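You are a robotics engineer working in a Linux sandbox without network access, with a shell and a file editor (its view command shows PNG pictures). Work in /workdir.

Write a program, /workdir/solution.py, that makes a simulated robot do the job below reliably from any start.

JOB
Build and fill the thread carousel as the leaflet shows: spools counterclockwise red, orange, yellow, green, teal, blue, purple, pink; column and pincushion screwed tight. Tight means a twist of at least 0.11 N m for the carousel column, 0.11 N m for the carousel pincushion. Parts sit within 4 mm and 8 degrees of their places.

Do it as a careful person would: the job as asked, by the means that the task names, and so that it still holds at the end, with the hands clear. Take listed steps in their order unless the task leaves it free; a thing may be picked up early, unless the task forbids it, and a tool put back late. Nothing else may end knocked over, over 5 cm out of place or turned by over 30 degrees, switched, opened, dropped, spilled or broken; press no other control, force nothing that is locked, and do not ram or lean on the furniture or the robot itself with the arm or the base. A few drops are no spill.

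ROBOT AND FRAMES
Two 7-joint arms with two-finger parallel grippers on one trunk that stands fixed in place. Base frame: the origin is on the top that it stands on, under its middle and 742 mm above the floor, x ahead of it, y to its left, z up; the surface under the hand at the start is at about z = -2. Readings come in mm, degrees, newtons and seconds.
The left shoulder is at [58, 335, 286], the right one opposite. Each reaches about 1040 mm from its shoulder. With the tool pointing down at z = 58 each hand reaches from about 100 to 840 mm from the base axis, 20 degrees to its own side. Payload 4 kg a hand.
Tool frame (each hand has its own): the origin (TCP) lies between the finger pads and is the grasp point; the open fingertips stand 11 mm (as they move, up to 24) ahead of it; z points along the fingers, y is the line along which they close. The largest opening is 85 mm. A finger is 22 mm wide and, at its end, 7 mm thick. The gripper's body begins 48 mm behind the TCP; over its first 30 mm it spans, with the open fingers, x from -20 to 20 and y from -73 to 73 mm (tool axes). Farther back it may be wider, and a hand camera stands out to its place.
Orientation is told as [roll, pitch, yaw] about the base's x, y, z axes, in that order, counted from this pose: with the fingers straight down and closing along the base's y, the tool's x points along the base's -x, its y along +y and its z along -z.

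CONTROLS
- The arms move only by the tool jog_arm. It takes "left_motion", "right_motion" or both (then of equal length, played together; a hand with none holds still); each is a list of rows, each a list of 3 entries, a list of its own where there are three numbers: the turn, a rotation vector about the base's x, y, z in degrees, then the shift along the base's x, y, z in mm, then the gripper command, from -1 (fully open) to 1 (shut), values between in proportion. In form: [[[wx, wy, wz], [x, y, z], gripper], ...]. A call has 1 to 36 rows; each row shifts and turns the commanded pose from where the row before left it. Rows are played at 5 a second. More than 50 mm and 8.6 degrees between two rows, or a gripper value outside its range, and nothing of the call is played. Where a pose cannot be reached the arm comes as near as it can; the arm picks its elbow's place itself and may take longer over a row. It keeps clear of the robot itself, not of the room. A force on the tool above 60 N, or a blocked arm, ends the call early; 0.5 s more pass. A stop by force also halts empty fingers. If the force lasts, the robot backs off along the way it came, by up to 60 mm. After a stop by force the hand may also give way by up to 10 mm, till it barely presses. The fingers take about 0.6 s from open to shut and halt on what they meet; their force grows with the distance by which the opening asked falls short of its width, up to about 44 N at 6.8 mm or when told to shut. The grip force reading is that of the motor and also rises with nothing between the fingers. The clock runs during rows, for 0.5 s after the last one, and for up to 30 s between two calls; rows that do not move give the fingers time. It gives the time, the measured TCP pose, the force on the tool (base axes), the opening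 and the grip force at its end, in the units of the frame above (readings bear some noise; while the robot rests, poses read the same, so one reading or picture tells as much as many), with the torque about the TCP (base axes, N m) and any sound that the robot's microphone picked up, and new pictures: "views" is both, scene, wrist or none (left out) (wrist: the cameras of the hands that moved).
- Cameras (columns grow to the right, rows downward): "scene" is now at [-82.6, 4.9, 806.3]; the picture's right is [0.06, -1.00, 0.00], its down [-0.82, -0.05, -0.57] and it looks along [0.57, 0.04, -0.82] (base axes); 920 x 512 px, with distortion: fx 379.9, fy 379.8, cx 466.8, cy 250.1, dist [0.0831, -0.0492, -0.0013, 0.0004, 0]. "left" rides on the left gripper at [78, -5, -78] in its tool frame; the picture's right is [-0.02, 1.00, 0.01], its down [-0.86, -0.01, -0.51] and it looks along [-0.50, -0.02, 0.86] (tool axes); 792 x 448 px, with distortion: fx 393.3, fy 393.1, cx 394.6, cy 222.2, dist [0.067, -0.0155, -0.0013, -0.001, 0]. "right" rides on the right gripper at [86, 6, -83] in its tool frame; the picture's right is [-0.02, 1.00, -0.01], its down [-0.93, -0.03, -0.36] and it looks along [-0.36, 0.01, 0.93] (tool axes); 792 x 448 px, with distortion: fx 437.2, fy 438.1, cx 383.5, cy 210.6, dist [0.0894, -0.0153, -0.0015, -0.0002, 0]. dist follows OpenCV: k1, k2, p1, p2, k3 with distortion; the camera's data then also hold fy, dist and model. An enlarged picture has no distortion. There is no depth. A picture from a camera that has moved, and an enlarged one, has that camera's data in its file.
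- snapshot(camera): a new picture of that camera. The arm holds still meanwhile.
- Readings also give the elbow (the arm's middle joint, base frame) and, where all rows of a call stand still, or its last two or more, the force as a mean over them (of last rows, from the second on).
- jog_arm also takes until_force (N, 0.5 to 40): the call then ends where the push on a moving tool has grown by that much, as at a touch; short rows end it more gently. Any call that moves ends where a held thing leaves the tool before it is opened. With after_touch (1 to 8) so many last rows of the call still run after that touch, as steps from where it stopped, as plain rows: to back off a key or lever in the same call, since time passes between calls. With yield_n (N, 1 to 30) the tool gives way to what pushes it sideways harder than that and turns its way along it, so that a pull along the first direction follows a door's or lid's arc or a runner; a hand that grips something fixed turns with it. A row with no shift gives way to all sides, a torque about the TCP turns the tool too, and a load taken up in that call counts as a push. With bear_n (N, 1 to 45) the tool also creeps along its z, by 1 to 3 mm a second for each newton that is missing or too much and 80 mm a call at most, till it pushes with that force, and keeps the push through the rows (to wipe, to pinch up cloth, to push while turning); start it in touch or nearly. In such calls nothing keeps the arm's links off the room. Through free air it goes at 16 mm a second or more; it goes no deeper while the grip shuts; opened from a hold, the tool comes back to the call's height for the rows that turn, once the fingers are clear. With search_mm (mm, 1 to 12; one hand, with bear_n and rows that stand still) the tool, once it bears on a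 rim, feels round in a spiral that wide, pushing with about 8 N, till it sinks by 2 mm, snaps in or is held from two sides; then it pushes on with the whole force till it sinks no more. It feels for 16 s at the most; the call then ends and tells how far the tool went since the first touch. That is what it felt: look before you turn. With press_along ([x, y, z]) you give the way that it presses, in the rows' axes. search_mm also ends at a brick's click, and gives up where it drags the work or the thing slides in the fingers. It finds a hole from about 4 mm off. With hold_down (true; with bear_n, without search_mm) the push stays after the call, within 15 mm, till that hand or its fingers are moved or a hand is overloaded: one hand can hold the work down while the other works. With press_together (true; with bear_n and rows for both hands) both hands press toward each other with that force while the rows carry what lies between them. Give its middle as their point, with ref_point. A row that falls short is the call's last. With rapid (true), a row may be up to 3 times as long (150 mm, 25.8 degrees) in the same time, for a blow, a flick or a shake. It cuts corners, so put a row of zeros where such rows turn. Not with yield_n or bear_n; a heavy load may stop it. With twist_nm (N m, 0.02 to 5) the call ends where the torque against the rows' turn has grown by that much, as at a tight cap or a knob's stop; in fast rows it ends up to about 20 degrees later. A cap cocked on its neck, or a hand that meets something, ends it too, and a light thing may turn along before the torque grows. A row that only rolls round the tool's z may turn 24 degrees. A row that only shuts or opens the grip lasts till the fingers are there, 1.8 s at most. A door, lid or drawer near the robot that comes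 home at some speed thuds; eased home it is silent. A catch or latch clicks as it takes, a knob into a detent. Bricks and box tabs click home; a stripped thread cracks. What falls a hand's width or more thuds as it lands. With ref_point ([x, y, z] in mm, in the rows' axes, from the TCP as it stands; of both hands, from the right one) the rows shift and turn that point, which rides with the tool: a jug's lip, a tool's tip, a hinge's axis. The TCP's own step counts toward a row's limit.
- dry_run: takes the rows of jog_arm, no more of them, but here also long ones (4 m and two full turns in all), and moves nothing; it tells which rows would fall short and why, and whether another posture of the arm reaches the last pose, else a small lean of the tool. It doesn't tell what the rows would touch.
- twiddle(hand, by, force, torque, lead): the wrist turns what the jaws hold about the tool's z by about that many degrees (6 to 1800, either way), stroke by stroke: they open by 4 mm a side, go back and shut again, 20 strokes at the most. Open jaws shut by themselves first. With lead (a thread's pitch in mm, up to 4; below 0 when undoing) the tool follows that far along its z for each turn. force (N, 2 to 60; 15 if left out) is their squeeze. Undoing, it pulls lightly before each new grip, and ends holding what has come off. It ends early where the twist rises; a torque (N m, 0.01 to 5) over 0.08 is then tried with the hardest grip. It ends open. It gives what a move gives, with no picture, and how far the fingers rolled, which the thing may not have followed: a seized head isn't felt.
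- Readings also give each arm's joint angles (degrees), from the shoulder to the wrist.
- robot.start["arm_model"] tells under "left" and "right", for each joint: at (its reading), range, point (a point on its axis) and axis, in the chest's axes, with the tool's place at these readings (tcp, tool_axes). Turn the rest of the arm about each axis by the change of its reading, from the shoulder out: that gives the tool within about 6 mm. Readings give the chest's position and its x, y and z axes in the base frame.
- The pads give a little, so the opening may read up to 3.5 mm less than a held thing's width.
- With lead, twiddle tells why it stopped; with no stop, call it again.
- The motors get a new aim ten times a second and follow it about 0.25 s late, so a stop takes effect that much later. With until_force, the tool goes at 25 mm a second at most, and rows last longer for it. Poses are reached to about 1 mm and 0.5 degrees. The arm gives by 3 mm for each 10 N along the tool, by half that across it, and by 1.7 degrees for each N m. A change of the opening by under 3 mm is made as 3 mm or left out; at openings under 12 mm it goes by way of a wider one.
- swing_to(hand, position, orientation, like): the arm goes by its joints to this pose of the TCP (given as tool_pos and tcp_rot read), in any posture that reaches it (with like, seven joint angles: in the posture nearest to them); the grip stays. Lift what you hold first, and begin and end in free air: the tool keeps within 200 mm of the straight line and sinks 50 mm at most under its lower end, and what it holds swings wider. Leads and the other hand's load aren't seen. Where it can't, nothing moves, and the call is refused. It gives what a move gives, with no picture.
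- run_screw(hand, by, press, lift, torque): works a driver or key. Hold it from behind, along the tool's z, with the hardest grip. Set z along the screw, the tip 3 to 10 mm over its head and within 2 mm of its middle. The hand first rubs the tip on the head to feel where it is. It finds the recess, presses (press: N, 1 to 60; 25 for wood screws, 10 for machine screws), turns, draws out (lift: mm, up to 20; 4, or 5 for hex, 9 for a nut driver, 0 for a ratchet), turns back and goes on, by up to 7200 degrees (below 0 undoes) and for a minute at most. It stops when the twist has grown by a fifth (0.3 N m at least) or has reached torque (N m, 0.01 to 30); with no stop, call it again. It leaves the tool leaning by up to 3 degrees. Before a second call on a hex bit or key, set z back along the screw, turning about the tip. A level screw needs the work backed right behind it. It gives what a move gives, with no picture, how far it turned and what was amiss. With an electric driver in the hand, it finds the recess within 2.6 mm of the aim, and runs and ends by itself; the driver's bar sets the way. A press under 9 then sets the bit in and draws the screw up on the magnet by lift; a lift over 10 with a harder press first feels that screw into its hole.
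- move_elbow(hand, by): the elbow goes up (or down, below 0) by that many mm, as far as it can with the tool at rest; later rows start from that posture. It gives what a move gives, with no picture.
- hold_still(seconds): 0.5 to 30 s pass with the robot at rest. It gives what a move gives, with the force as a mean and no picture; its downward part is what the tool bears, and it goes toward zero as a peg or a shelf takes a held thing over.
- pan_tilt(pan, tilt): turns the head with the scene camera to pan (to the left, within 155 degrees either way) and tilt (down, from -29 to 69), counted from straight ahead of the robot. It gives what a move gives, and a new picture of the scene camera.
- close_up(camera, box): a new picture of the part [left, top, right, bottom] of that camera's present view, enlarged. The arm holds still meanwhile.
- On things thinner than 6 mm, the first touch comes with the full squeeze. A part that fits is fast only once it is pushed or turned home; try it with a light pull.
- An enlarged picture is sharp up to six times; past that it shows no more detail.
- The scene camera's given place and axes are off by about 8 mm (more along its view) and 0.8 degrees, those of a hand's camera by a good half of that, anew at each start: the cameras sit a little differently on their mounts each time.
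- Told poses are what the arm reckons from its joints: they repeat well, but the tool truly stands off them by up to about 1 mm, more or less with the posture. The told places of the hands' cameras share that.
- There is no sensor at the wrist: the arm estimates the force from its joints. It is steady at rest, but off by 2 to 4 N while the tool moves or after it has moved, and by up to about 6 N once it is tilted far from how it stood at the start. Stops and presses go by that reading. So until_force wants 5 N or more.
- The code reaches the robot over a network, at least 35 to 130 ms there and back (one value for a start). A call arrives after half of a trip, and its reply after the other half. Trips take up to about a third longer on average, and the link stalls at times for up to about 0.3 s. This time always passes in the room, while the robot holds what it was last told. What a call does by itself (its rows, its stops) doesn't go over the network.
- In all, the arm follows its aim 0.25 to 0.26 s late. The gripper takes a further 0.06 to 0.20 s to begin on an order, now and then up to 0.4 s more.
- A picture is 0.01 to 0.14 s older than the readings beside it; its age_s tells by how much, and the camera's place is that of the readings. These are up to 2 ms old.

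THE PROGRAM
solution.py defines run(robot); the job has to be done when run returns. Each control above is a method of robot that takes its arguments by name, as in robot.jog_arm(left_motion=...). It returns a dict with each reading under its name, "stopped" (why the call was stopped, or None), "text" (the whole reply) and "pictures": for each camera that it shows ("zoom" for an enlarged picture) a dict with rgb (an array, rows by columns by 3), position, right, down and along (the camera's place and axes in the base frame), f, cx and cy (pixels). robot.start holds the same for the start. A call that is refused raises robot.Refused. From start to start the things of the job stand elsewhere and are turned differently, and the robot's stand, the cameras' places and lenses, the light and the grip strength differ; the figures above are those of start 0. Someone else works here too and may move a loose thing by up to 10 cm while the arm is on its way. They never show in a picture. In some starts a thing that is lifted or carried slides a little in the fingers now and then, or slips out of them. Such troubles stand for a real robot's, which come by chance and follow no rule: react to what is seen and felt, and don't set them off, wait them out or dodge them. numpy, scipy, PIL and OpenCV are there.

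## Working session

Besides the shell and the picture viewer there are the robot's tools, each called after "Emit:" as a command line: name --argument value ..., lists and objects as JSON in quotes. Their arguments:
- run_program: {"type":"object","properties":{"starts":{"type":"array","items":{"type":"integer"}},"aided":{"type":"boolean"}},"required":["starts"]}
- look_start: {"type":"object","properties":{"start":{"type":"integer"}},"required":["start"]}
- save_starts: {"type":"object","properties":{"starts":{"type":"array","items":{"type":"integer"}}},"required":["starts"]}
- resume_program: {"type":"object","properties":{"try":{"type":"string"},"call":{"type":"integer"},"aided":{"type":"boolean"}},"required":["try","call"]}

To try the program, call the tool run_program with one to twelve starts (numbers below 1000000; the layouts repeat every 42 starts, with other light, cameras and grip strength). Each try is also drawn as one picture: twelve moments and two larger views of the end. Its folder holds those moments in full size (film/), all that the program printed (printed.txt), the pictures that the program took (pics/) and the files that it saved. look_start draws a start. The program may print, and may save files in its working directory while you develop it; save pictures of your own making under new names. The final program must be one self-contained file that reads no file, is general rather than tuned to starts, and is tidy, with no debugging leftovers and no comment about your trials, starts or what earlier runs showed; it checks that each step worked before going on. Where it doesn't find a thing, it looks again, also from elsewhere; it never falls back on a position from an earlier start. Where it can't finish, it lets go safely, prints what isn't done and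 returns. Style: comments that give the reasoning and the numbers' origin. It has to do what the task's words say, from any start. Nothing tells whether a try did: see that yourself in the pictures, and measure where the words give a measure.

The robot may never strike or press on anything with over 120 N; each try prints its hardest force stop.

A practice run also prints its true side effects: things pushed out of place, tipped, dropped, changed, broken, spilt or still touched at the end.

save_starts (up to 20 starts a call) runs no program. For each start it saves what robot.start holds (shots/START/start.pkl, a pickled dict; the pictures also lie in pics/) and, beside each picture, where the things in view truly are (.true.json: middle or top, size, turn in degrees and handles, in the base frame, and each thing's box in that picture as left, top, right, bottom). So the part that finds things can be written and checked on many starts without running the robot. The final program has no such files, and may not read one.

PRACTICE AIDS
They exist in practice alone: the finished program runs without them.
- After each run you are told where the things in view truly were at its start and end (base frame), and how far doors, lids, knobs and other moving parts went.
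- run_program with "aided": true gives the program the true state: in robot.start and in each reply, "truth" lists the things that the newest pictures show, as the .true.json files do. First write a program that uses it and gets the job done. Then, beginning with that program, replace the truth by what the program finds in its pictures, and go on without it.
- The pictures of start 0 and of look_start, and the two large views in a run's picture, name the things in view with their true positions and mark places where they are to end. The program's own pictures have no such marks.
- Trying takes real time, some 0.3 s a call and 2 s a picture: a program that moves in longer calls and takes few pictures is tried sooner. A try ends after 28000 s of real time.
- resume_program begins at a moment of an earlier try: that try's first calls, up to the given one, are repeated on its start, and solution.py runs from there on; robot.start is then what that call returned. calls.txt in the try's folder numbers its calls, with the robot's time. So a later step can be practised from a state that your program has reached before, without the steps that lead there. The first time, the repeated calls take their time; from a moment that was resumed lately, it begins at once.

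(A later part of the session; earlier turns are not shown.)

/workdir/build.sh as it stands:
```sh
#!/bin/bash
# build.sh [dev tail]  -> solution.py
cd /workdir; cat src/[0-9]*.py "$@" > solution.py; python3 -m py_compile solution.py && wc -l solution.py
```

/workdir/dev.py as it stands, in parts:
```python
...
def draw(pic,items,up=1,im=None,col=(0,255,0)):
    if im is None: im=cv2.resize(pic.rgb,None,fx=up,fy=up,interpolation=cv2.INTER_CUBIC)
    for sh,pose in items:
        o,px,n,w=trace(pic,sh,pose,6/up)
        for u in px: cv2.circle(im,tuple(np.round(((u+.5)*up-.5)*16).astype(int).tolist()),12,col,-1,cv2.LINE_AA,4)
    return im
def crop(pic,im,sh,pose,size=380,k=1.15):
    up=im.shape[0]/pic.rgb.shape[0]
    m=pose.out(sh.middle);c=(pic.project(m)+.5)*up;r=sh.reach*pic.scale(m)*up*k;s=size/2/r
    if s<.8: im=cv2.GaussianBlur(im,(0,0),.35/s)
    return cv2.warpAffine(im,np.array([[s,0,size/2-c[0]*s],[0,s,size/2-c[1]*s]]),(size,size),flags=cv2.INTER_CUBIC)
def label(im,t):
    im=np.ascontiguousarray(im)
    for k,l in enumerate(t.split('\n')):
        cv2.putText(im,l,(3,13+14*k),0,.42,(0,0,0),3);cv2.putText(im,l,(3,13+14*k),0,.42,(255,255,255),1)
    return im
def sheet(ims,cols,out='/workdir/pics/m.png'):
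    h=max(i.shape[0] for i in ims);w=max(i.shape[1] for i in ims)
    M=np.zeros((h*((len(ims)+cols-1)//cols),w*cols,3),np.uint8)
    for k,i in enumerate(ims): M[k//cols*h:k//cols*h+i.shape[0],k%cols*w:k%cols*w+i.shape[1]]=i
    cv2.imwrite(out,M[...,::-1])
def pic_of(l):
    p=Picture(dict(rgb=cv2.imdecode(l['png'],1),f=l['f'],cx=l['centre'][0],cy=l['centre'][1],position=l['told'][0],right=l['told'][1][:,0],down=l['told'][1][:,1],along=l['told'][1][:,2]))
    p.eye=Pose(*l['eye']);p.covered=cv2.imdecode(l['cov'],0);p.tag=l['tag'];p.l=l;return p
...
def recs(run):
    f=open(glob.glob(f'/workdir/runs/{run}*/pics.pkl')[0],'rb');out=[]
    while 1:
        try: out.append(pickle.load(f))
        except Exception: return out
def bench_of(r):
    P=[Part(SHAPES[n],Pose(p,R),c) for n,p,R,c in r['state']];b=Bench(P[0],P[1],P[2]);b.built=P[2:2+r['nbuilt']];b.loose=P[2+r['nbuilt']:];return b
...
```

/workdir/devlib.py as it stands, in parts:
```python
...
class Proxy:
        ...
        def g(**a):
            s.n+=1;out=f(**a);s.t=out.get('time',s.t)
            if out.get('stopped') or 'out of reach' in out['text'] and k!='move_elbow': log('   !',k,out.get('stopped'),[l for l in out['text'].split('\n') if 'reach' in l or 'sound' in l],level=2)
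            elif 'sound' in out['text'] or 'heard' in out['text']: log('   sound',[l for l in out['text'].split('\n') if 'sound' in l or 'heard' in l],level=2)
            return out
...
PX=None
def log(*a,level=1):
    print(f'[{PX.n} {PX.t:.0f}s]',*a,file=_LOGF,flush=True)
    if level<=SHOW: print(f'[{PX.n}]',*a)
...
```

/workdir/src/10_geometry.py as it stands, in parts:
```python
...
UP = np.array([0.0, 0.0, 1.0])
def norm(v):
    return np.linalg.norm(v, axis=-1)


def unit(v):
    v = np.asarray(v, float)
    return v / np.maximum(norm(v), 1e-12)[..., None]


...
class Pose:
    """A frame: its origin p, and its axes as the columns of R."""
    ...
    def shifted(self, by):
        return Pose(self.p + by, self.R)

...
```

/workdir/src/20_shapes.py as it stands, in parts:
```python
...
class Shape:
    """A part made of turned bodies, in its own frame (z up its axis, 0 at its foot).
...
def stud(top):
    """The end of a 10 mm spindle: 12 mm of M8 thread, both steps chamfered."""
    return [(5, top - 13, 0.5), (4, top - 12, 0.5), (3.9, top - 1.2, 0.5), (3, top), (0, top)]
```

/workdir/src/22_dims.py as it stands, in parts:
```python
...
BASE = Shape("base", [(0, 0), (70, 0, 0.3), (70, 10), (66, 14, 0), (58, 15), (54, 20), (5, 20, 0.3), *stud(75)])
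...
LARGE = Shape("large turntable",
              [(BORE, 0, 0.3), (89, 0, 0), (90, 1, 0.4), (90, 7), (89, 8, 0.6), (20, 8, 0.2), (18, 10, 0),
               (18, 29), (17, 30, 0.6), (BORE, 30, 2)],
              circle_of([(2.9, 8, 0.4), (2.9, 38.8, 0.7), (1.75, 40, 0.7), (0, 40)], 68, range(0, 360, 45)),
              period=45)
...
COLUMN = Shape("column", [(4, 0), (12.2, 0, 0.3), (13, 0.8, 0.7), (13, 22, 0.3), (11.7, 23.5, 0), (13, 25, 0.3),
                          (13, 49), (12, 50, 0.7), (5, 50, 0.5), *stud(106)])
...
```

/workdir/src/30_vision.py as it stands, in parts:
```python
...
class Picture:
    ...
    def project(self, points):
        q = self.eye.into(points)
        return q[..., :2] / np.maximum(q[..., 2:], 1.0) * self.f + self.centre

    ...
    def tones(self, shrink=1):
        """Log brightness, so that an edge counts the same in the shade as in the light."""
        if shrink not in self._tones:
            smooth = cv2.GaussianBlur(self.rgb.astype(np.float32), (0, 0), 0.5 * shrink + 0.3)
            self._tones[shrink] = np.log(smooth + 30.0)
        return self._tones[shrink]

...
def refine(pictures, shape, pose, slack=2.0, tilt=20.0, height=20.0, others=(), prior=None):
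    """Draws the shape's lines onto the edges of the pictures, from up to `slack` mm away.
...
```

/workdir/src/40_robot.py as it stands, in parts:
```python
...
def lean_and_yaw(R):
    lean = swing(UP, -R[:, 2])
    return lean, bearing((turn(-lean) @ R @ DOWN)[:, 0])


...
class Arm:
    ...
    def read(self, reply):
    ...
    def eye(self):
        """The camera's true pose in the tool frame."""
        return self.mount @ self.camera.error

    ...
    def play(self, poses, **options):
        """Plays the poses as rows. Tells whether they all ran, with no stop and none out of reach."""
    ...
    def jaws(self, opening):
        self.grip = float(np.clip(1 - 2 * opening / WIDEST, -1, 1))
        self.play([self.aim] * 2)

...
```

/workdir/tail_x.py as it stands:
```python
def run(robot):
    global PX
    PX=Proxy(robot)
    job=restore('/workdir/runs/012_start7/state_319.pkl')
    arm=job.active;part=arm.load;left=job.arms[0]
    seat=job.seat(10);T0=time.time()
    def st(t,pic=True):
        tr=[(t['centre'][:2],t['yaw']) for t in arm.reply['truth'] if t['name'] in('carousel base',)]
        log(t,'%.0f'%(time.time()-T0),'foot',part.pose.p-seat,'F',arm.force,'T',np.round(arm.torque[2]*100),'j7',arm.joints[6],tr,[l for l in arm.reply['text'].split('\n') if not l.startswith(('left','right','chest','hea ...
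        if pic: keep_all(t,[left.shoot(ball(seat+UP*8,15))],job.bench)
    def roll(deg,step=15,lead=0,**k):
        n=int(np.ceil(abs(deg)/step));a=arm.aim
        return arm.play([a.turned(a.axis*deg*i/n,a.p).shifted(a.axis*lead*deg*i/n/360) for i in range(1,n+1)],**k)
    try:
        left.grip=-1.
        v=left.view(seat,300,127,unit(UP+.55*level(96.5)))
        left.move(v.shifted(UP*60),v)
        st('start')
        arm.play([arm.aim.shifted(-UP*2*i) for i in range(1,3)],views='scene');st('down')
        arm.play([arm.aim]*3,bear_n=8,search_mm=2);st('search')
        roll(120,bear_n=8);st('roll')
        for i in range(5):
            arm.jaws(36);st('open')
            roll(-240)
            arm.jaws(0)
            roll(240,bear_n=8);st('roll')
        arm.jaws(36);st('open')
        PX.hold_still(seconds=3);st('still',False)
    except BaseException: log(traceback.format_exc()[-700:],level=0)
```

```bash
cd /workdir && cat runs/016*/log.txt; cat > t11.py <<'E'
exec(open('/workdir/dev.py').read())
ims=[]
for r in recs(sys.argv[1]):
    p=pic_of(r['pics'][0])
    im=p.rgb[:,200:600].astype(float)
    ims.append(label(cv2.resize(np.clip(255*(im/220)**.7,0,255).astype(np.uint8),None,fx=.75,fy=.75,interpolation=cv2.INTER_AREA),f"{r['n']} {r['tag']}"))
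sheet(ims,5)
E
python3 t11.py 016
```

```text
[320 554s] start 6 foot [-0.4  0.5 15.6] F [ 1.  -0.4 -2.3] T -5.0 j7 11.8 [([477.0, 79.0], 92.0)] []
[322 555s] down 9 foot [ 0.6  0.6 11.5] F [-0.1  0.1 -0.2] T -7.0 j7 11.9 [([477.0, 79.0], 92.0)] []
[324 558s]    ! jog_arm stopped in row 3 (right hand): it sank and bears again, or is held from two sides; the commanded pose is now the measured one []
[324 558s] search 27 foot [-0.7 -0.8  3.1] F [0.6 1.2 1.1] T 4.0 j7 11.8 [([477.0, 79.0], 92.0)] ['the right tool went since the first touch: [-0.7, -0.7, -5.5]', 'stopped in row 3 (right hand): it sank and bears again, or is held from two sides; the commanded pose is now the measured one']
[326 562s] roll 54 foot [-1.5 -0.1  2.9] F [-1.2 -5.3  9.4] T -8.0 j7 -95.0 [([477.0, 79.0], 92.0)] []
[328 564s] open 66 foot [-1.5 -0.2  2.9] F [ 1.7 -1.4  1.4] T -10.0 j7 -95.0 [([477.0, 79.0], 92.0)] []
[332 576s] roll 147 foot [-1.5  1.1  2.3] F [-0.8 -1.9  6.1] T -3.0 j7 -115.9 [([477.0, 80.0], 92.0)] []
[334 578s] open 158 foot [-1.6  1.3  2.4] F [ 1.8  1.3 -1.1] T -5.0 j7 -115.9 [([477.0, 80.0], 92.0)] []
[338 591s] roll 237 foot [-1.2  1.5  2.4] F [ 0.8 -1.1  8.5] T -1.0 j7 -124.7 [([477.0, 80.0], 92.0)] []
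[340 593s] open 249 foot [-1.2  1.4  2.5] F [2.5 0.  0.8] T -2.0 j7 -124.7 [([477.0, 80.0], 92.0)] []
[344 606s] roll 331 foot [-1.   2.2  2.2] F [-1.8 -2.3  8.9] T -1.0 j7 -126.7 [([478.0, 80.0], 92.0)] []
[346 608s] open 341 foot [-1.1  2.3  2.3] F [ 0.  -0.9  0. ] T -4.0 j7 -126.6 [([478.0, 80.0], 92.0)] []
[350 621s] roll 417 foot [-1.2  2.4  2.2] F [-0.5 -1.6  6.3] T -1.0 j7 -130.7 [([478.0, 80.0], 92.0)] []
[352 623s] open 428 foot [-1.3  2.4  2.3] F [ 0.6 -1.  -1. ] T -2.0 j7 -130.7 [([478.0, 80.0], 92.0)] []
[356 635s] roll 507 foot [-0.7  2.7  2.3] F [0.  1.1 7.7] T -11.0 j7 -126.8 [([478.0, 80.0], 92.0)] []
[358 637s] open 518 foot [-0.6  2.6  2.4] F [0.5 1.4 0.7] T -13.0 j7 -126.8 [([478.0, 80.0], 92.0)] []
[360 641s] still 539 foot [-0.6  2.6  2.4] F [0.5 1.4 0.7] T -13.0 j7 -126.8 [([478.0, 80.0], 92.0)] []
```

View /workdir/pics/m.png

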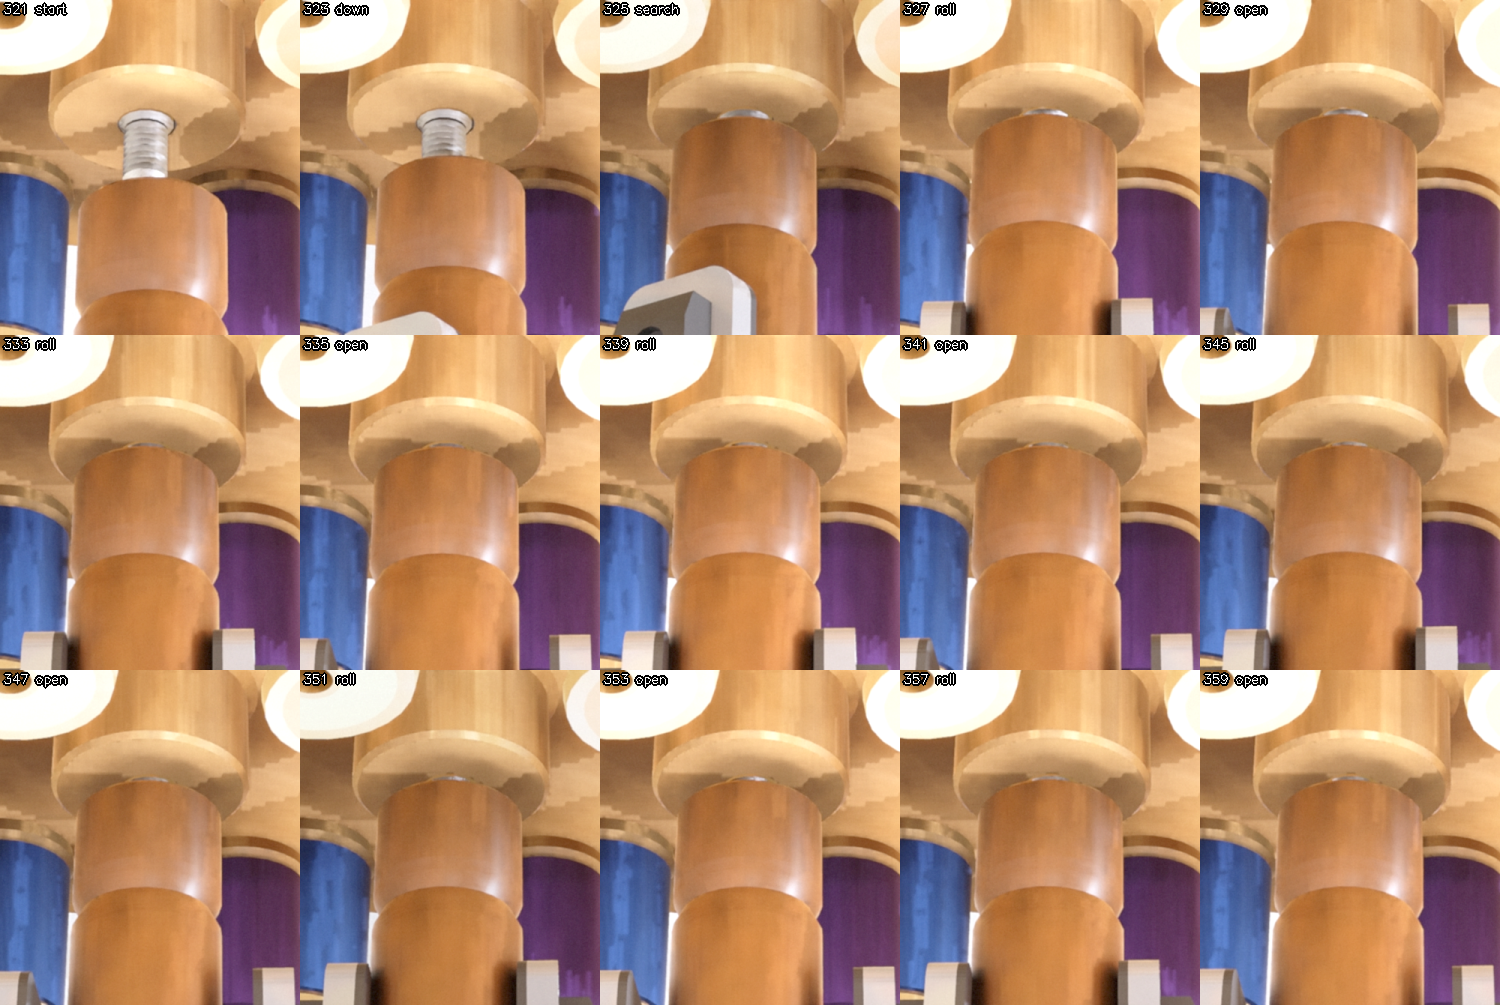

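```bash
cd /workdir && cat > t11.py <<'E'
exec(open('/workdir/dev.py').read())
ims=[]
for r in recs('016'):
    p=pic_of(r['pics'][0]);b=bench_of(r);base=b.built[0];L=b.built[2];C=[q for q in b.loose if q.shape is COLUMN][0]
    if r['n'] in(321,325,359): ims.append(draw(p,[(BASE,base.pose),(LARGE,L.pose),(COLUMN,C.pose)],2)[:,500:1100])
    print(r['n'],L.pose.p-base.pose.p,C.pose.p-base.pose.p,p.eye.p,p.eye.axis)
sheet(ims,3)
E
python3 t11.py | head -4
```

```text
321 [-0.02 -0.01 32.  ] [-0.38  0.49 78.6 ] [428.07 329.85 226.99] [ 0.16 -0.83 -0.53]
323 [-0.02 -0.01 32.  ] [ 0.62  0.59 74.5 ] [428.28 329.95 227.29] [ 0.16 -0.83 -0.53]
325 [-0.02 -0.01 32.  ] [-0.73 -0.8  66.11] [428.28 329.95 227.29] [ 0.16 -0.83 -0.53]
327 [-0.02 -0.01 32.  ] [-1.49 -0.12 65.91] [428.18 329.95 227.29] [ 0.16 -0.83 -0.53]
```

View /workdir/pics/m.png

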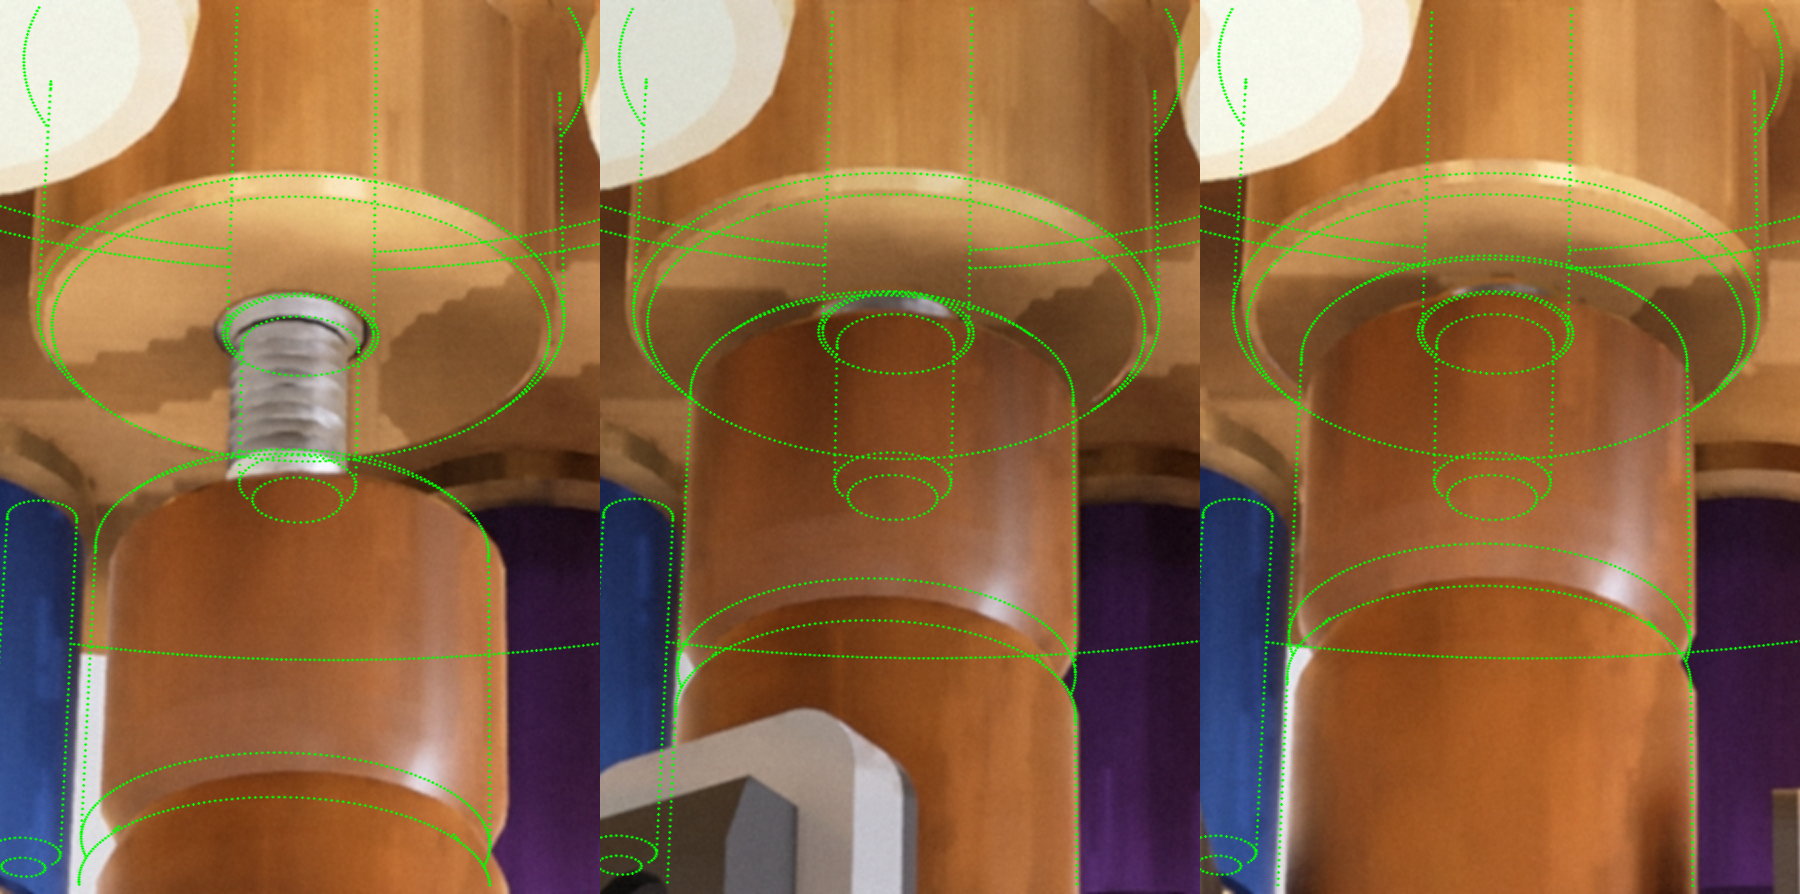

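```bash
cd /workdir && python3 - <<'E'
s=open('tail_x.py').read()
a=s.index("        st('start')");b=s.index("    except BaseException")
s=s[:a]+'''        def tw(by,**k):
            arm.reply=arm.read(PX.twiddle(hand=arm.side,by=by,**k));arm.aim=arm.tool;arm.grip=1-2*38/85;st('tw')
        arm.play([arm.aim.shifted(-UP*2*i) for i in range(1,3)],views='scene')
        arm.play([arm.aim]*3,bear_n=8,search_mm=2);st('search')
        tw(360,force=15,torque=.16,lead=1.5)
        tw(360,force=15,torque=.16,lead=1.5)
        for k in ({},dict(bear_n=8)):
            roll(-280);arm.jaws(0);roll(280,**k);st('roll',False);arm.jaws(36);st('open')
        tw(720,force=15,torque=.16,lead=1.5)
'''+s[b:]
open('tail_x.py','w').write(s)
E
./build.sh devlib.py tail_x.py
```

```text
1593 solution.py
```

Emit:
resume_program --try "012_start7" --call 319 --aided true

```text
start 7: the program ran to its end; ended at 682 s after 20 calls; force stops 0; side effects: none; picture: runs/017_start7/film.png
truly, at the start (base frame, mm): carousel base middle [477.0, 79.0, 42.0], turned 92.0 degrees; bearing ring middle [597.0, -284.0, 10.0], turned 7.0 degrees; large turntable middle [413.0, -236.0, 24.0], turned 139.0 degrees; carousel spool middle [483.0, 336.0, 26.0], turned 58.0 degrees; carousel spool middle [514.0, 432.0, 26.0], turned 64.0 degrees; carousel spool middle [341.0, 292.0, 26.0], turned -90.0 degrees; carousel spool middle [619.0, 51.0, 26.0], turned 75.0 degrees; carousel spool middle [569.0, 274.0, 26.0], turned 31.0 degrees; carousel spool middle [487.0, 278.0, 26.0], turned 54.0 degrees; carousel spool middle [454.0, 237.0, 26.0], turned 62.0 degrees; carousel spool middle [520.0, 217.0, 26.0], turned 109.0 degrees; small turntable middle [365.0, 367.0,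 18.0], turned 46.0 degrees; carousel bobbin middle [501.0, -55.0, 10.0], turned 138.0 degrees; carousel thimble middle [624.0, 95.0, 15.0], turned 113.0 degrees; carousel bobbin middle [404.0, -105.0, 10.0], turned -6.0 degrees; carousel thimble middle [452.0, 186.0, 15.0], turned -152.0 degrees
truly, at the end (base frame, mm): carousel base middle [477.0, 79.0, 42.0], turned 92.0 degrees; large turntable middle [477.0, 79.0, 56.0], turned 164.0 degrees; carousel spool middle [536.0, 112.0, 67.0], turned 27.0 degrees; carousel spool middle [496.0, 144.0, 67.0], turned 23.0 degrees; carousel spool middle [444.0, 139.0, 67.0], turned -110.0 degrees; carousel spool middle [412.0, 99.0, 67.0], turned 94.0 degrees; carousel spool middle [418.0, 47.0, 67.0], turned -20.0 degrees; carousel spool middle [458.0, 14.0, 67.0], turned -3.0 degrees; carousel spool middle [510.0, 19.0, 67.0], turned 42.0 degrees; carousel spool middle [543.0, 60.0, 67.0], turned 138.0 degrees; small turntable middle [365.0, 367.0, 18.0], turned 46.0 degrees; carousel bobbin middle [501.0, -55.0, 10.0], turned 138.0 degrees; carousel bobbin middle [404.0, -105.0, 10.0], turned -6.0 degrees; carousel thimble middle [372.0, 211.0, 15.0], turned -153.0 degrees; carousel bobbin middle [622.0, -123.0, 10.0], turned 124.0 degrees; carousel thimble middle [349.0, 13.0, 15.0], turned -140.0 degrees
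```

```bash
cd /workdir && cat runs/017*/log.txt; cat > t11.py <<'E'
exec(open('/workdir/dev.py').read())
ims=[]
for r in recs(sys.argv[1]):
    p=pic_of(r['pics'][0])
    im=p.rgb[:,250:550].astype(float)
    ims.append(label(np.clip(255*(im/220)**.7,0,255).astype(np.uint8),f"{r['n']} {r['tag']}"))
sheet(ims,6)
E
python3 t11.py 017
```

```text
[322 558s]    ! jog_arm stopped in row 3 (right hand): it sank and bears again, or is held from two sides; the commanded pose is now the measured one []
[322 558s] search 23 foot [-0.6 -0.8  3.2] F [-0.4  1.8  0.3] T -10.0 j7 11.8 [([477.0, 79.0], 92.0)] ['the right tool went since the first touch: [-0.6, -0.7, -5.4]', 'stopped in row 3 (right hand): it sank and bears again, or is held from two sides; the commanded pose is now the measured one']
[324 580s] tw 156 foot [-1.4  0.7  2.2] F [-0.1 -1.3 -0.7] T -5.0 j7 -156.3 [([477.0, 79.0], 92.0)] ['fingers rolled: 360.0', 'strokes: 3']
[326 613s] tw 309 foot [-0.2  0.   1.1] F [ 1.7  0.6 -0.2] T -6.0 j7 -159.2 [([477.0, 79.0], 92.0)] ['fingers rolled: 360.0', 'strokes: 3']
[330 625s] roll 369 foot [-0.4  0.6  0.5] F [0.3 0.6 0. ] T -10.0 j7 -140.9 [([477.0, 79.0], 92.0)] []
[331 627s] open 373 foot [-0.4 -0.   0.6] F [ 1.8  0.9 -0.2] T -6.0 j7 -140.8 [([477.0, 79.0], 92.0)] []
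[335 641s] roll 436 foot [-0.1  1.  -0.6] F [ 0.2 -2.5  7.8] T -10.0 j7 -165.7 [([477.0, 79.0], 92.0)] []
[336 643s] open 441 foot [-0.1  1.  -0.7] F [ 1.3 -1.3 -1.7] T -12.0 j7 -165.7 [([477.0, 79.0], 92.0)] []
[338 681s]    ! twiddle the twist at the wrist rose to the torque asked for []
[338 681s] tw 571 foot [-2.  -0.2 -1.4] F [ 0.1 -0.4  0. ] T -10.0 j7 -75.6 [([477.0, 79.0], 92.0)] ['fingers rolled: 306.0', 'strokes: 4', 'stopped: the twist at the wrist rose to the torque asked for']
```

View /workdir/pics/m.png

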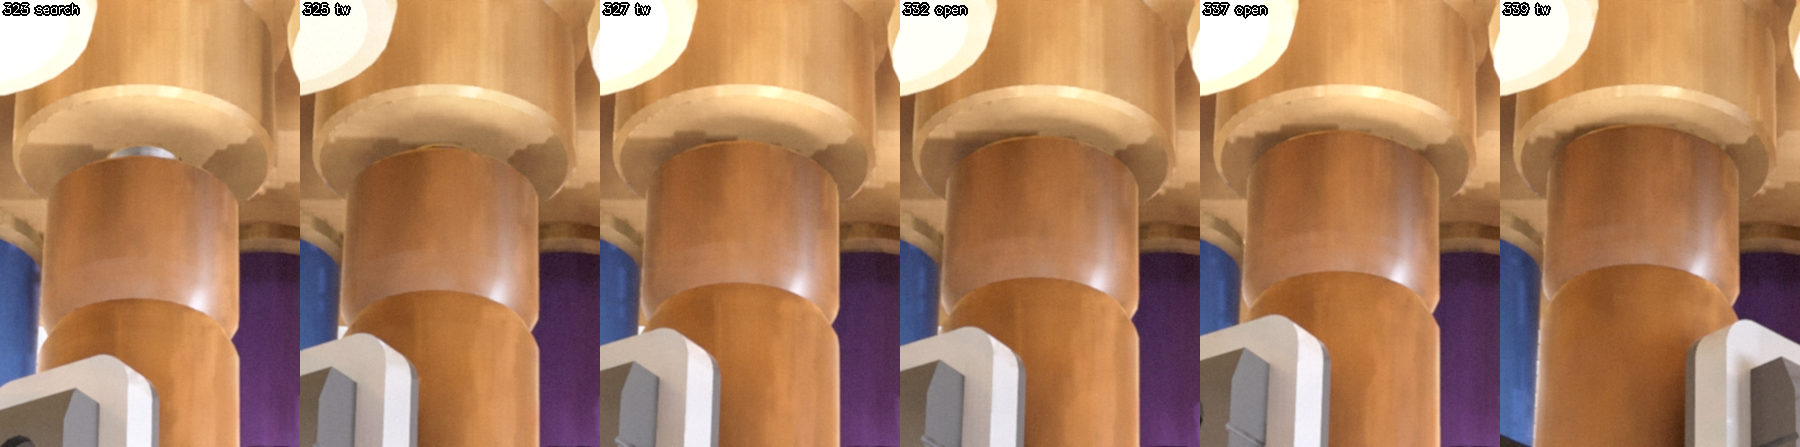

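```bash
cd /workdir && tail -2 runs/017*/calls.txt; python3 - <<'E'
s=open('tail_x.py').read()
a=s.index("        left.grip=-1.");b=s.index("    except BaseException")
s=s[:a]+'''        PX.n=339
        for a in job.arms: a.read(robot.start);a.aim=a.tool
        arm.grip=1-2*38/85
        t=time.time();PX.hold_still(seconds=2);log('still',time.time()-t)
        roll(-60,views='scene');st('begin');arm.jaws(0);roll(-48,4);st('loosened',False)
        t1=arm.torque[2];arm.jaws(36);log('undo held',round(t1-arm.torque[2],2))
        for i in range(22):
            arm.jaws(0);t0=arm.torque[2];y0=lean_and_yaw(arm.tool.R)[1]
            roll(6,2,**(dict(bear_n=20) if i>=14 else {}));t1=arm.torque[2];y1=lean_and_yaw(arm.tool.R)[1]
            tx=[l for l in arm.reply['text'].split('\\n') if not l.startswith(('left','right','chest','head','time'))]
            arm.jaws(34);y2=lean_and_yaw(arm.tool.R)[1]
            log(-42+6*i,'held %.2f rise %.2f turned %.1f sprang %.1f'%(t1-arm.torque[2],t1-t0,y0-y1,y1-y2),arm.reply['truth'][0]['yaw'],tx)
            if i%7==0: st('pic')
'''+s[b:]
open('tail_x.py','w').write(s)
E
./build.sh devlib.py tail_x.py
```

```text
338 681.3 s twiddle
339 681.5 s close_up
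1594 solution.py
```

Emit:
resume_program --try "017_start7" --call 339 --aided true

```text
start 7: the program ran to its end; ended at 780 s after 76 calls; force stops 0; side effects: carousel column is still touched; picture: runs/018_start7/film.png
truly, at the start (base frame, mm): carousel base middle [477.0, 79.0, 42.0], turned 92.0 degrees; bearing ring middle [597.0, -284.0, 10.0], turned 7.0 degrees; large turntable middle [413.0, -236.0, 24.0], turned 139.0 degrees; carousel spool middle [483.0, 336.0, 26.0], turned 58.0 degrees; carousel spool middle [514.0, 432.0, 26.0], turned 64.0 degrees; carousel spool middle [341.0, 292.0, 26.0], turned -90.0 degrees; carousel spool middle [619.0, 51.0, 26.0], turned 75.0 degrees; carousel spool middle [569.0, 274.0, 26.0], turned 31.0 degrees; carousel spool middle [487.0, 278.0, 26.0], turned 54.0 degrees; carousel spool middle [454.0, 237.0, 26.0], turned 62.0 degrees; carousel spool middle [520.0, 217.0, 26.0], turned 109.0 degrees; small turntable middle [365.0, 367.0, 18.0], turned 46.0 degrees; carousel bobbin middle [501.0, -55.0, 10.0], turned 138.0 degrees; carousel thimble middle [624.0, 95.0, 15.0], turned 113.0 degrees; carousel bobbin middle [404.0, -105.0, 10.0], turned -6.0 degrees; carousel thimble middle [452.0, 186.0, 15.0], turned -152.0 degrees
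truly, at the end (base frame, mm): carousel base middle [477.0, 80.0, 42.0], turned 92.0 degrees; large turntable middle [477.0, 80.0, 56.0], turned 163.0 degrees; carousel spool middle [537.0, 112.0, 67.0], turned 27.0 degrees; carousel spool middle [497.0, 145.0, 67.0], turned 23.0 degrees; carousel spool middle [445.0, 139.0, 67.0], turned -110.0 degrees; carousel spool middle [412.0, 99.0, 67.0], turned 94.0 degrees; carousel spool middle [418.0, 48.0, 67.0], turned -20.0 degrees; carousel spool middle [458.0, 15.0, 67.0], turned -3.0 degrees; carousel spool middle [510.0, 20.0, 67.0], turned 41.0 degrees; carousel spool middle [543.0, 60.0, 67.0], turned 137.0 degrees; small turntable middle [365.0, 367.0, 18.0], turned 46.0 degrees; carousel bobbin middle [501.0, -55.0, 10.0], turned 138.0 degrees; carousel thimble middle [624.0, 95.0, 15.0], turned 113.0 degrees; carousel bobbin middle [404.0, -104.0, 10.0], turned -6.0 degrees; carousel thimble middle [372.0, 212.0, 15.0], turned -153.0 degrees; carousel bobbin middle [622.0, -123.0, 10.0], turned 124.0 degrees
```

```bash
cd /workdir && cat runs/018*/log.txt
```

```text
[340 684s] still 1.7172088623046875
[341 686s] begin 4 foot [-1.  -1.4 -1.2] F [ 1.3 -1.3 -1. ] T 4.0 j7 -40.2 [([477.0, 79.0], 92.0)] []
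[344 690s] loosened 25 foot [-0.5 -1.4 -1.2] F [-0.4  2.1  0.9] T -7.0 j7 3.5 [([477.0, 79.0], 92.0)] []
[345 692s] undo held 0.01
[348 696s] -42 held 0.03 rise 0.08 turned 5.7 sprang 0.0 92.0 []
[348 696s] pic 46 foot [-0.7 -1.5 -1.3] F [-1.3 -0.8  1.6] T -2.0 j7 -2.3 [([477.0, 79.0], 92.0)] []
[352 700s] -36 held -0.01 rise 0.03 turned 6.2 sprang 0.0 92.0 []
[355 703s] -30 held 0.00 rise -0.09 turned 5.9 sprang 0.0 92.0 []
[358 707s] -24 held 0.07 rise 0.06 turned 5.8 sprang 0.5 92.0 []
[361 711s] -18 held 0.06 rise 0.06 turned 5.6 sprang 0.0 92.0 []
[364 715s] -12 held 0.10 rise 0.00 turned 6.2 sprang 0.0 92.0 []
[367 719s] -6 held 0.15 rise 0.15 turned 5.8 sprang 0.5 92.0 []
[370 723s] 0 held 0.10 rise 0.11 turned 5.6 sprang 0.5 92.0 []
[370 723s] pic 165 foot [-0.9 -1.4 -1.6] F [-0.3  0.3 -1.5] T -2.0 j7 -39.3 [([477.0, 79.0], 92.0)] []
[374 727s] 6 held 0.23 rise 0.13 turned 5.5 sprang 0.5 92.0 []
[377 730s] 12 held 0.33 rise 0.30 turned 5.4 sprang 0.5 92.0 []
[380 734s] 18 held 0.31 rise 0.42 turned 5.2 sprang 0.5 92.0 []
[383 738s] 24 held 0.21 rise 0.27 turned 6.0 sprang 0.0 92.0 []
[386 742s] 30 held 0.25 rise 0.27 turned -354.3 sprang 0.5 92.0 []
[389 746s] 36 held 0.37 rise 0.35 turned 5.3 sprang 0.5 92.0 []
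[392 750s] 42 held 0.29 rise 0.33 turned 5.2 sprang 0.0 92.0 []
[392 750s] pic 283 foot [-0.8 -0.5 -1.8] F [2.  0.9 0.8] T 1.0 j7 -75.6 [([477.0, 79.0], 92.0)] []
[396 754s] 48 held 0.31 rise 0.25 turned 6.3 sprang 0.0 92.0 []
[399 758s] 54 held 0.34 rise 0.36 turned 5.9 sprang 0.0 92.0 []
[402 762s] 60 held 0.50 rise 0.47 turned 5.8 sprang 0.0 92.0 []
[405 767s] 66 held 0.47 rise 0.44 turned 6.0 sprang -0.0 92.0 []
[408 771s] 72 held 0.37 rise 0.40 turned 6.0 sprang 0.0 92.0 []
[411 775s] 78 held 0.56 rise 0.53 turned 6.1 sprang 0.0 92.0 []
[414 779s] 84 held 0.51 rise 0.54 turned 5.9 sprang 0.0 92.0 []
[414 779s] pic 437 foot [ 1.3 -3.4 -2. ] F [ 0.8  1.5 -0.5] T -2.0 j7 -110.5 [([477.0, 80.0], 92.0)] []
```

```bash
cd /workdir
cat tune.py; cat > t11.py <<'E'
exec(open('/workdir/dev.py').read())
ims=[]
for r in recs('012'):
    if 'column' in r['tag']:
        p=pic_of(r['pics'][0]);b=bench_of(r);P=Pose(*r['fit'][1:]);print(r['tag'],P.p,b.mat.pose.p[2])
        ims.append(crop(p,draw(p,[(COLUMN,P)],3),COLUMN,P,640,.8))
sheet(ims,3)
E
python3 t11.py
```

```text
exec(open('t3.py').read().split("def hough")[0])
def tune(name,prof,xy,free):
    ps=pics(name);prof=[list(p) for p in prof]
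    def ev(poses=None):
        sh=Shape('x',prof)
        f=refine(ps,sh,Pose([*xy,5]),slack=1,tilt=.01,height=.01)
        fs=[refine([p],sh,f.pose,slack=.3,tilt=.05,height=.1) for p in ps]
        return sum(f.score*f.length for f in fs)/sum(f.length for f in fs)
    best=ev();print(best)
    for st in(.4,.2,.1,.05):
      for rep in range(2):
        for grp,k in free:
            for d in(-st,st):
                d*=1+k
                for i in grp: prof[i][k]+=d
                v=ev()
                if v>best+.001: best=v
                else:
                    for i in grp: prof[i][k]-=d
      print(st,best,[tuple(round(x,2) for x in p) for p in prof])
tune('thimble',[(7, 0), (10.2, 0, 0.7), (10.2, 2, 0.7), (9.7, 2.8, 0), (9.1, 17, 0),(7.45, 21, 0.7), (0, 22)],[612.5,-40.2],[((1,),0),((2,),0),((2,),1),((3,),0),((4,),0),((4,),1),((5,),0),((5,),1)])
tune('cushion',[(4, 0), (21, 0, 0.3), (22, 1), (22, 15, 0.7), (21, 16, 0.5), (19, 16, 0),(23.3, 22.5, 0), (22, 29, 0), (17, 34, 0), (9, 37, 0), (0, 37)],[541.7,-144],[((1,2,3,4),0),((3,4),1),((6,),0),((7,),0),((8,),0),((8,),1),((9,10),1)])
inspect column [ 585.34 -216.47    4.18] 4.187050905790419
pick column [ 585.37 -216.55    4.16] 4.187050905790419
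gauge column [467.6   68.57  95.13] 4.187050905790419
```

View /workdir/pics/m.png

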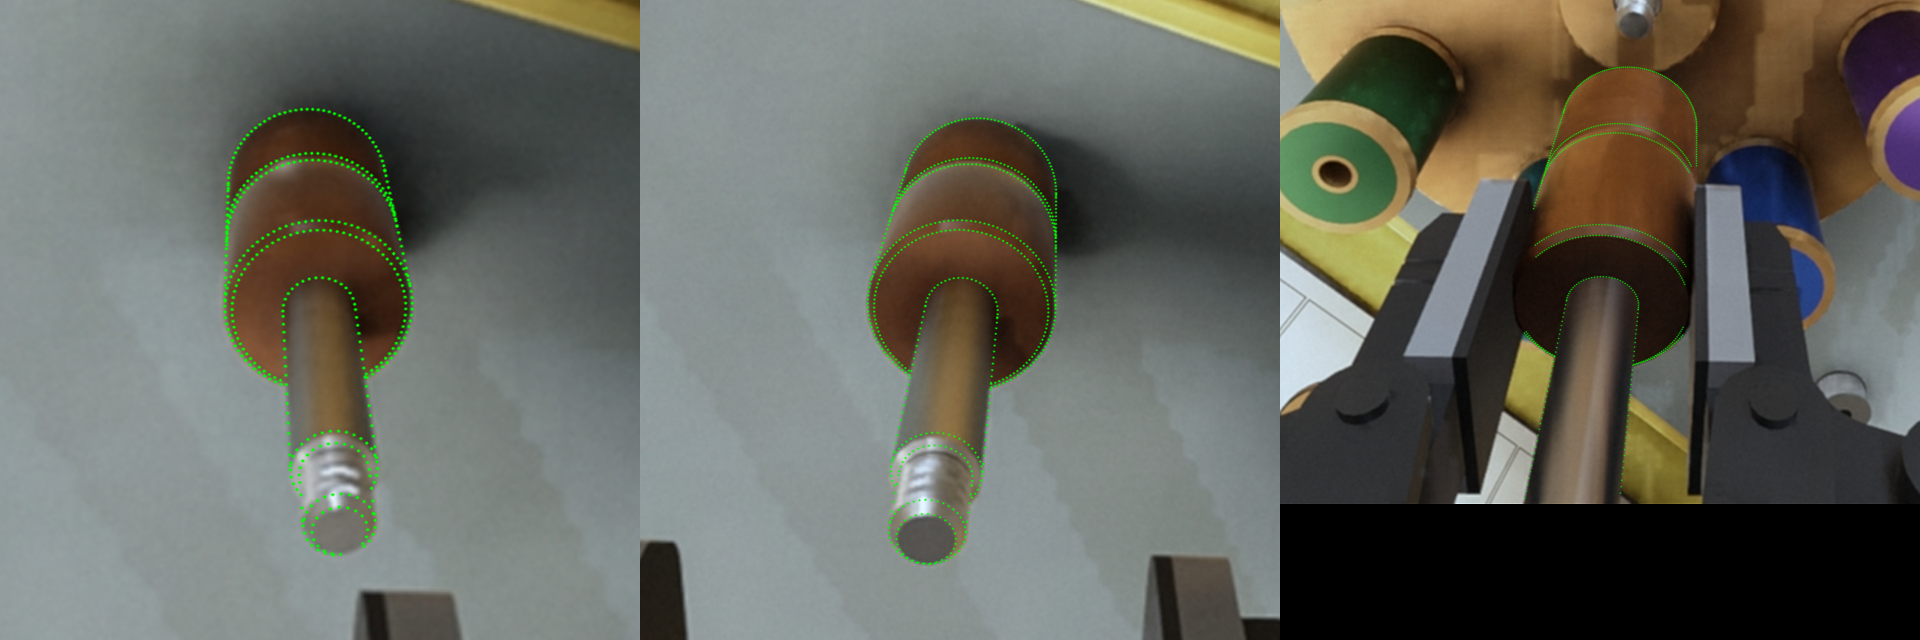

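```bash
cd /workdir && cat > t11.py <<'E'
exec(open('/workdir/dev.py').read())
r=recs('017')[-1];p=pic_of(r['pics'][0]);b=bench_of(r);base=b.built[0]
HUB=Shape('hub',[(18,10,0),(18,29),(17,30),(13,30,0)])
f=refine([p],HUB,Pose(base.pose.p+UP*32),1,.01,.01);print(f.score,f.pose.p-base.pose.p)
o=unit((p.eye.p-f.pose.p)*[1,1,0]);zs=np.arange(27,60,.1);px=p.project(f.pose.p+o*13+UP*zs[:,None])
v=cv2.remap(p.tones(1),px[None].astype(np.float32),None,1)[0];g=norm(np.gradient(v,axis=0));print([round(z-31,1) for z,a,bb,c in zip(zs[1:],g,g[1:],g[2:]) if bb>a and bb>c and bb>.04])
ims=[]
r=recs('013')[-1];q=pic_of(r['pics'][0]);f2=refine([q],HUB,Pose(base.pose.p+UP*32),1,.01,.01);print(f2.score,f2.pose.p-base.pose.p)
C=Shape("column", [(4, 0), (12, 0, 0.3), (13, 1, 0.7), (13, 18, 0.2), (11.3, 20, 0), (13, 22, 0.5),(13, 49), (12, 50, 0.7), (5, 50, 0.5), *stud(106)])
for pp,ff in((p,f),(q,f2)):
    P=Pose(ff.pose.p+UP*31);ims.append(crop(pp,draw(pp,[(C,P),(HUB,ff.pose)],4),HUB,ff.pose.shifted(UP*(25 if pp is p else 50)),800,1.2 if pp is p else 1.6))
sheet(ims,3)
E
python3 t11.py
```

```text
0.3991456483570662 [-0.64 -0.03 32.  ]
[np.float64(-0.6), np.float64(1.0), np.float64(22.0)]
0.3209275387158567 [-0.8  -0.66 32.  ]
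```

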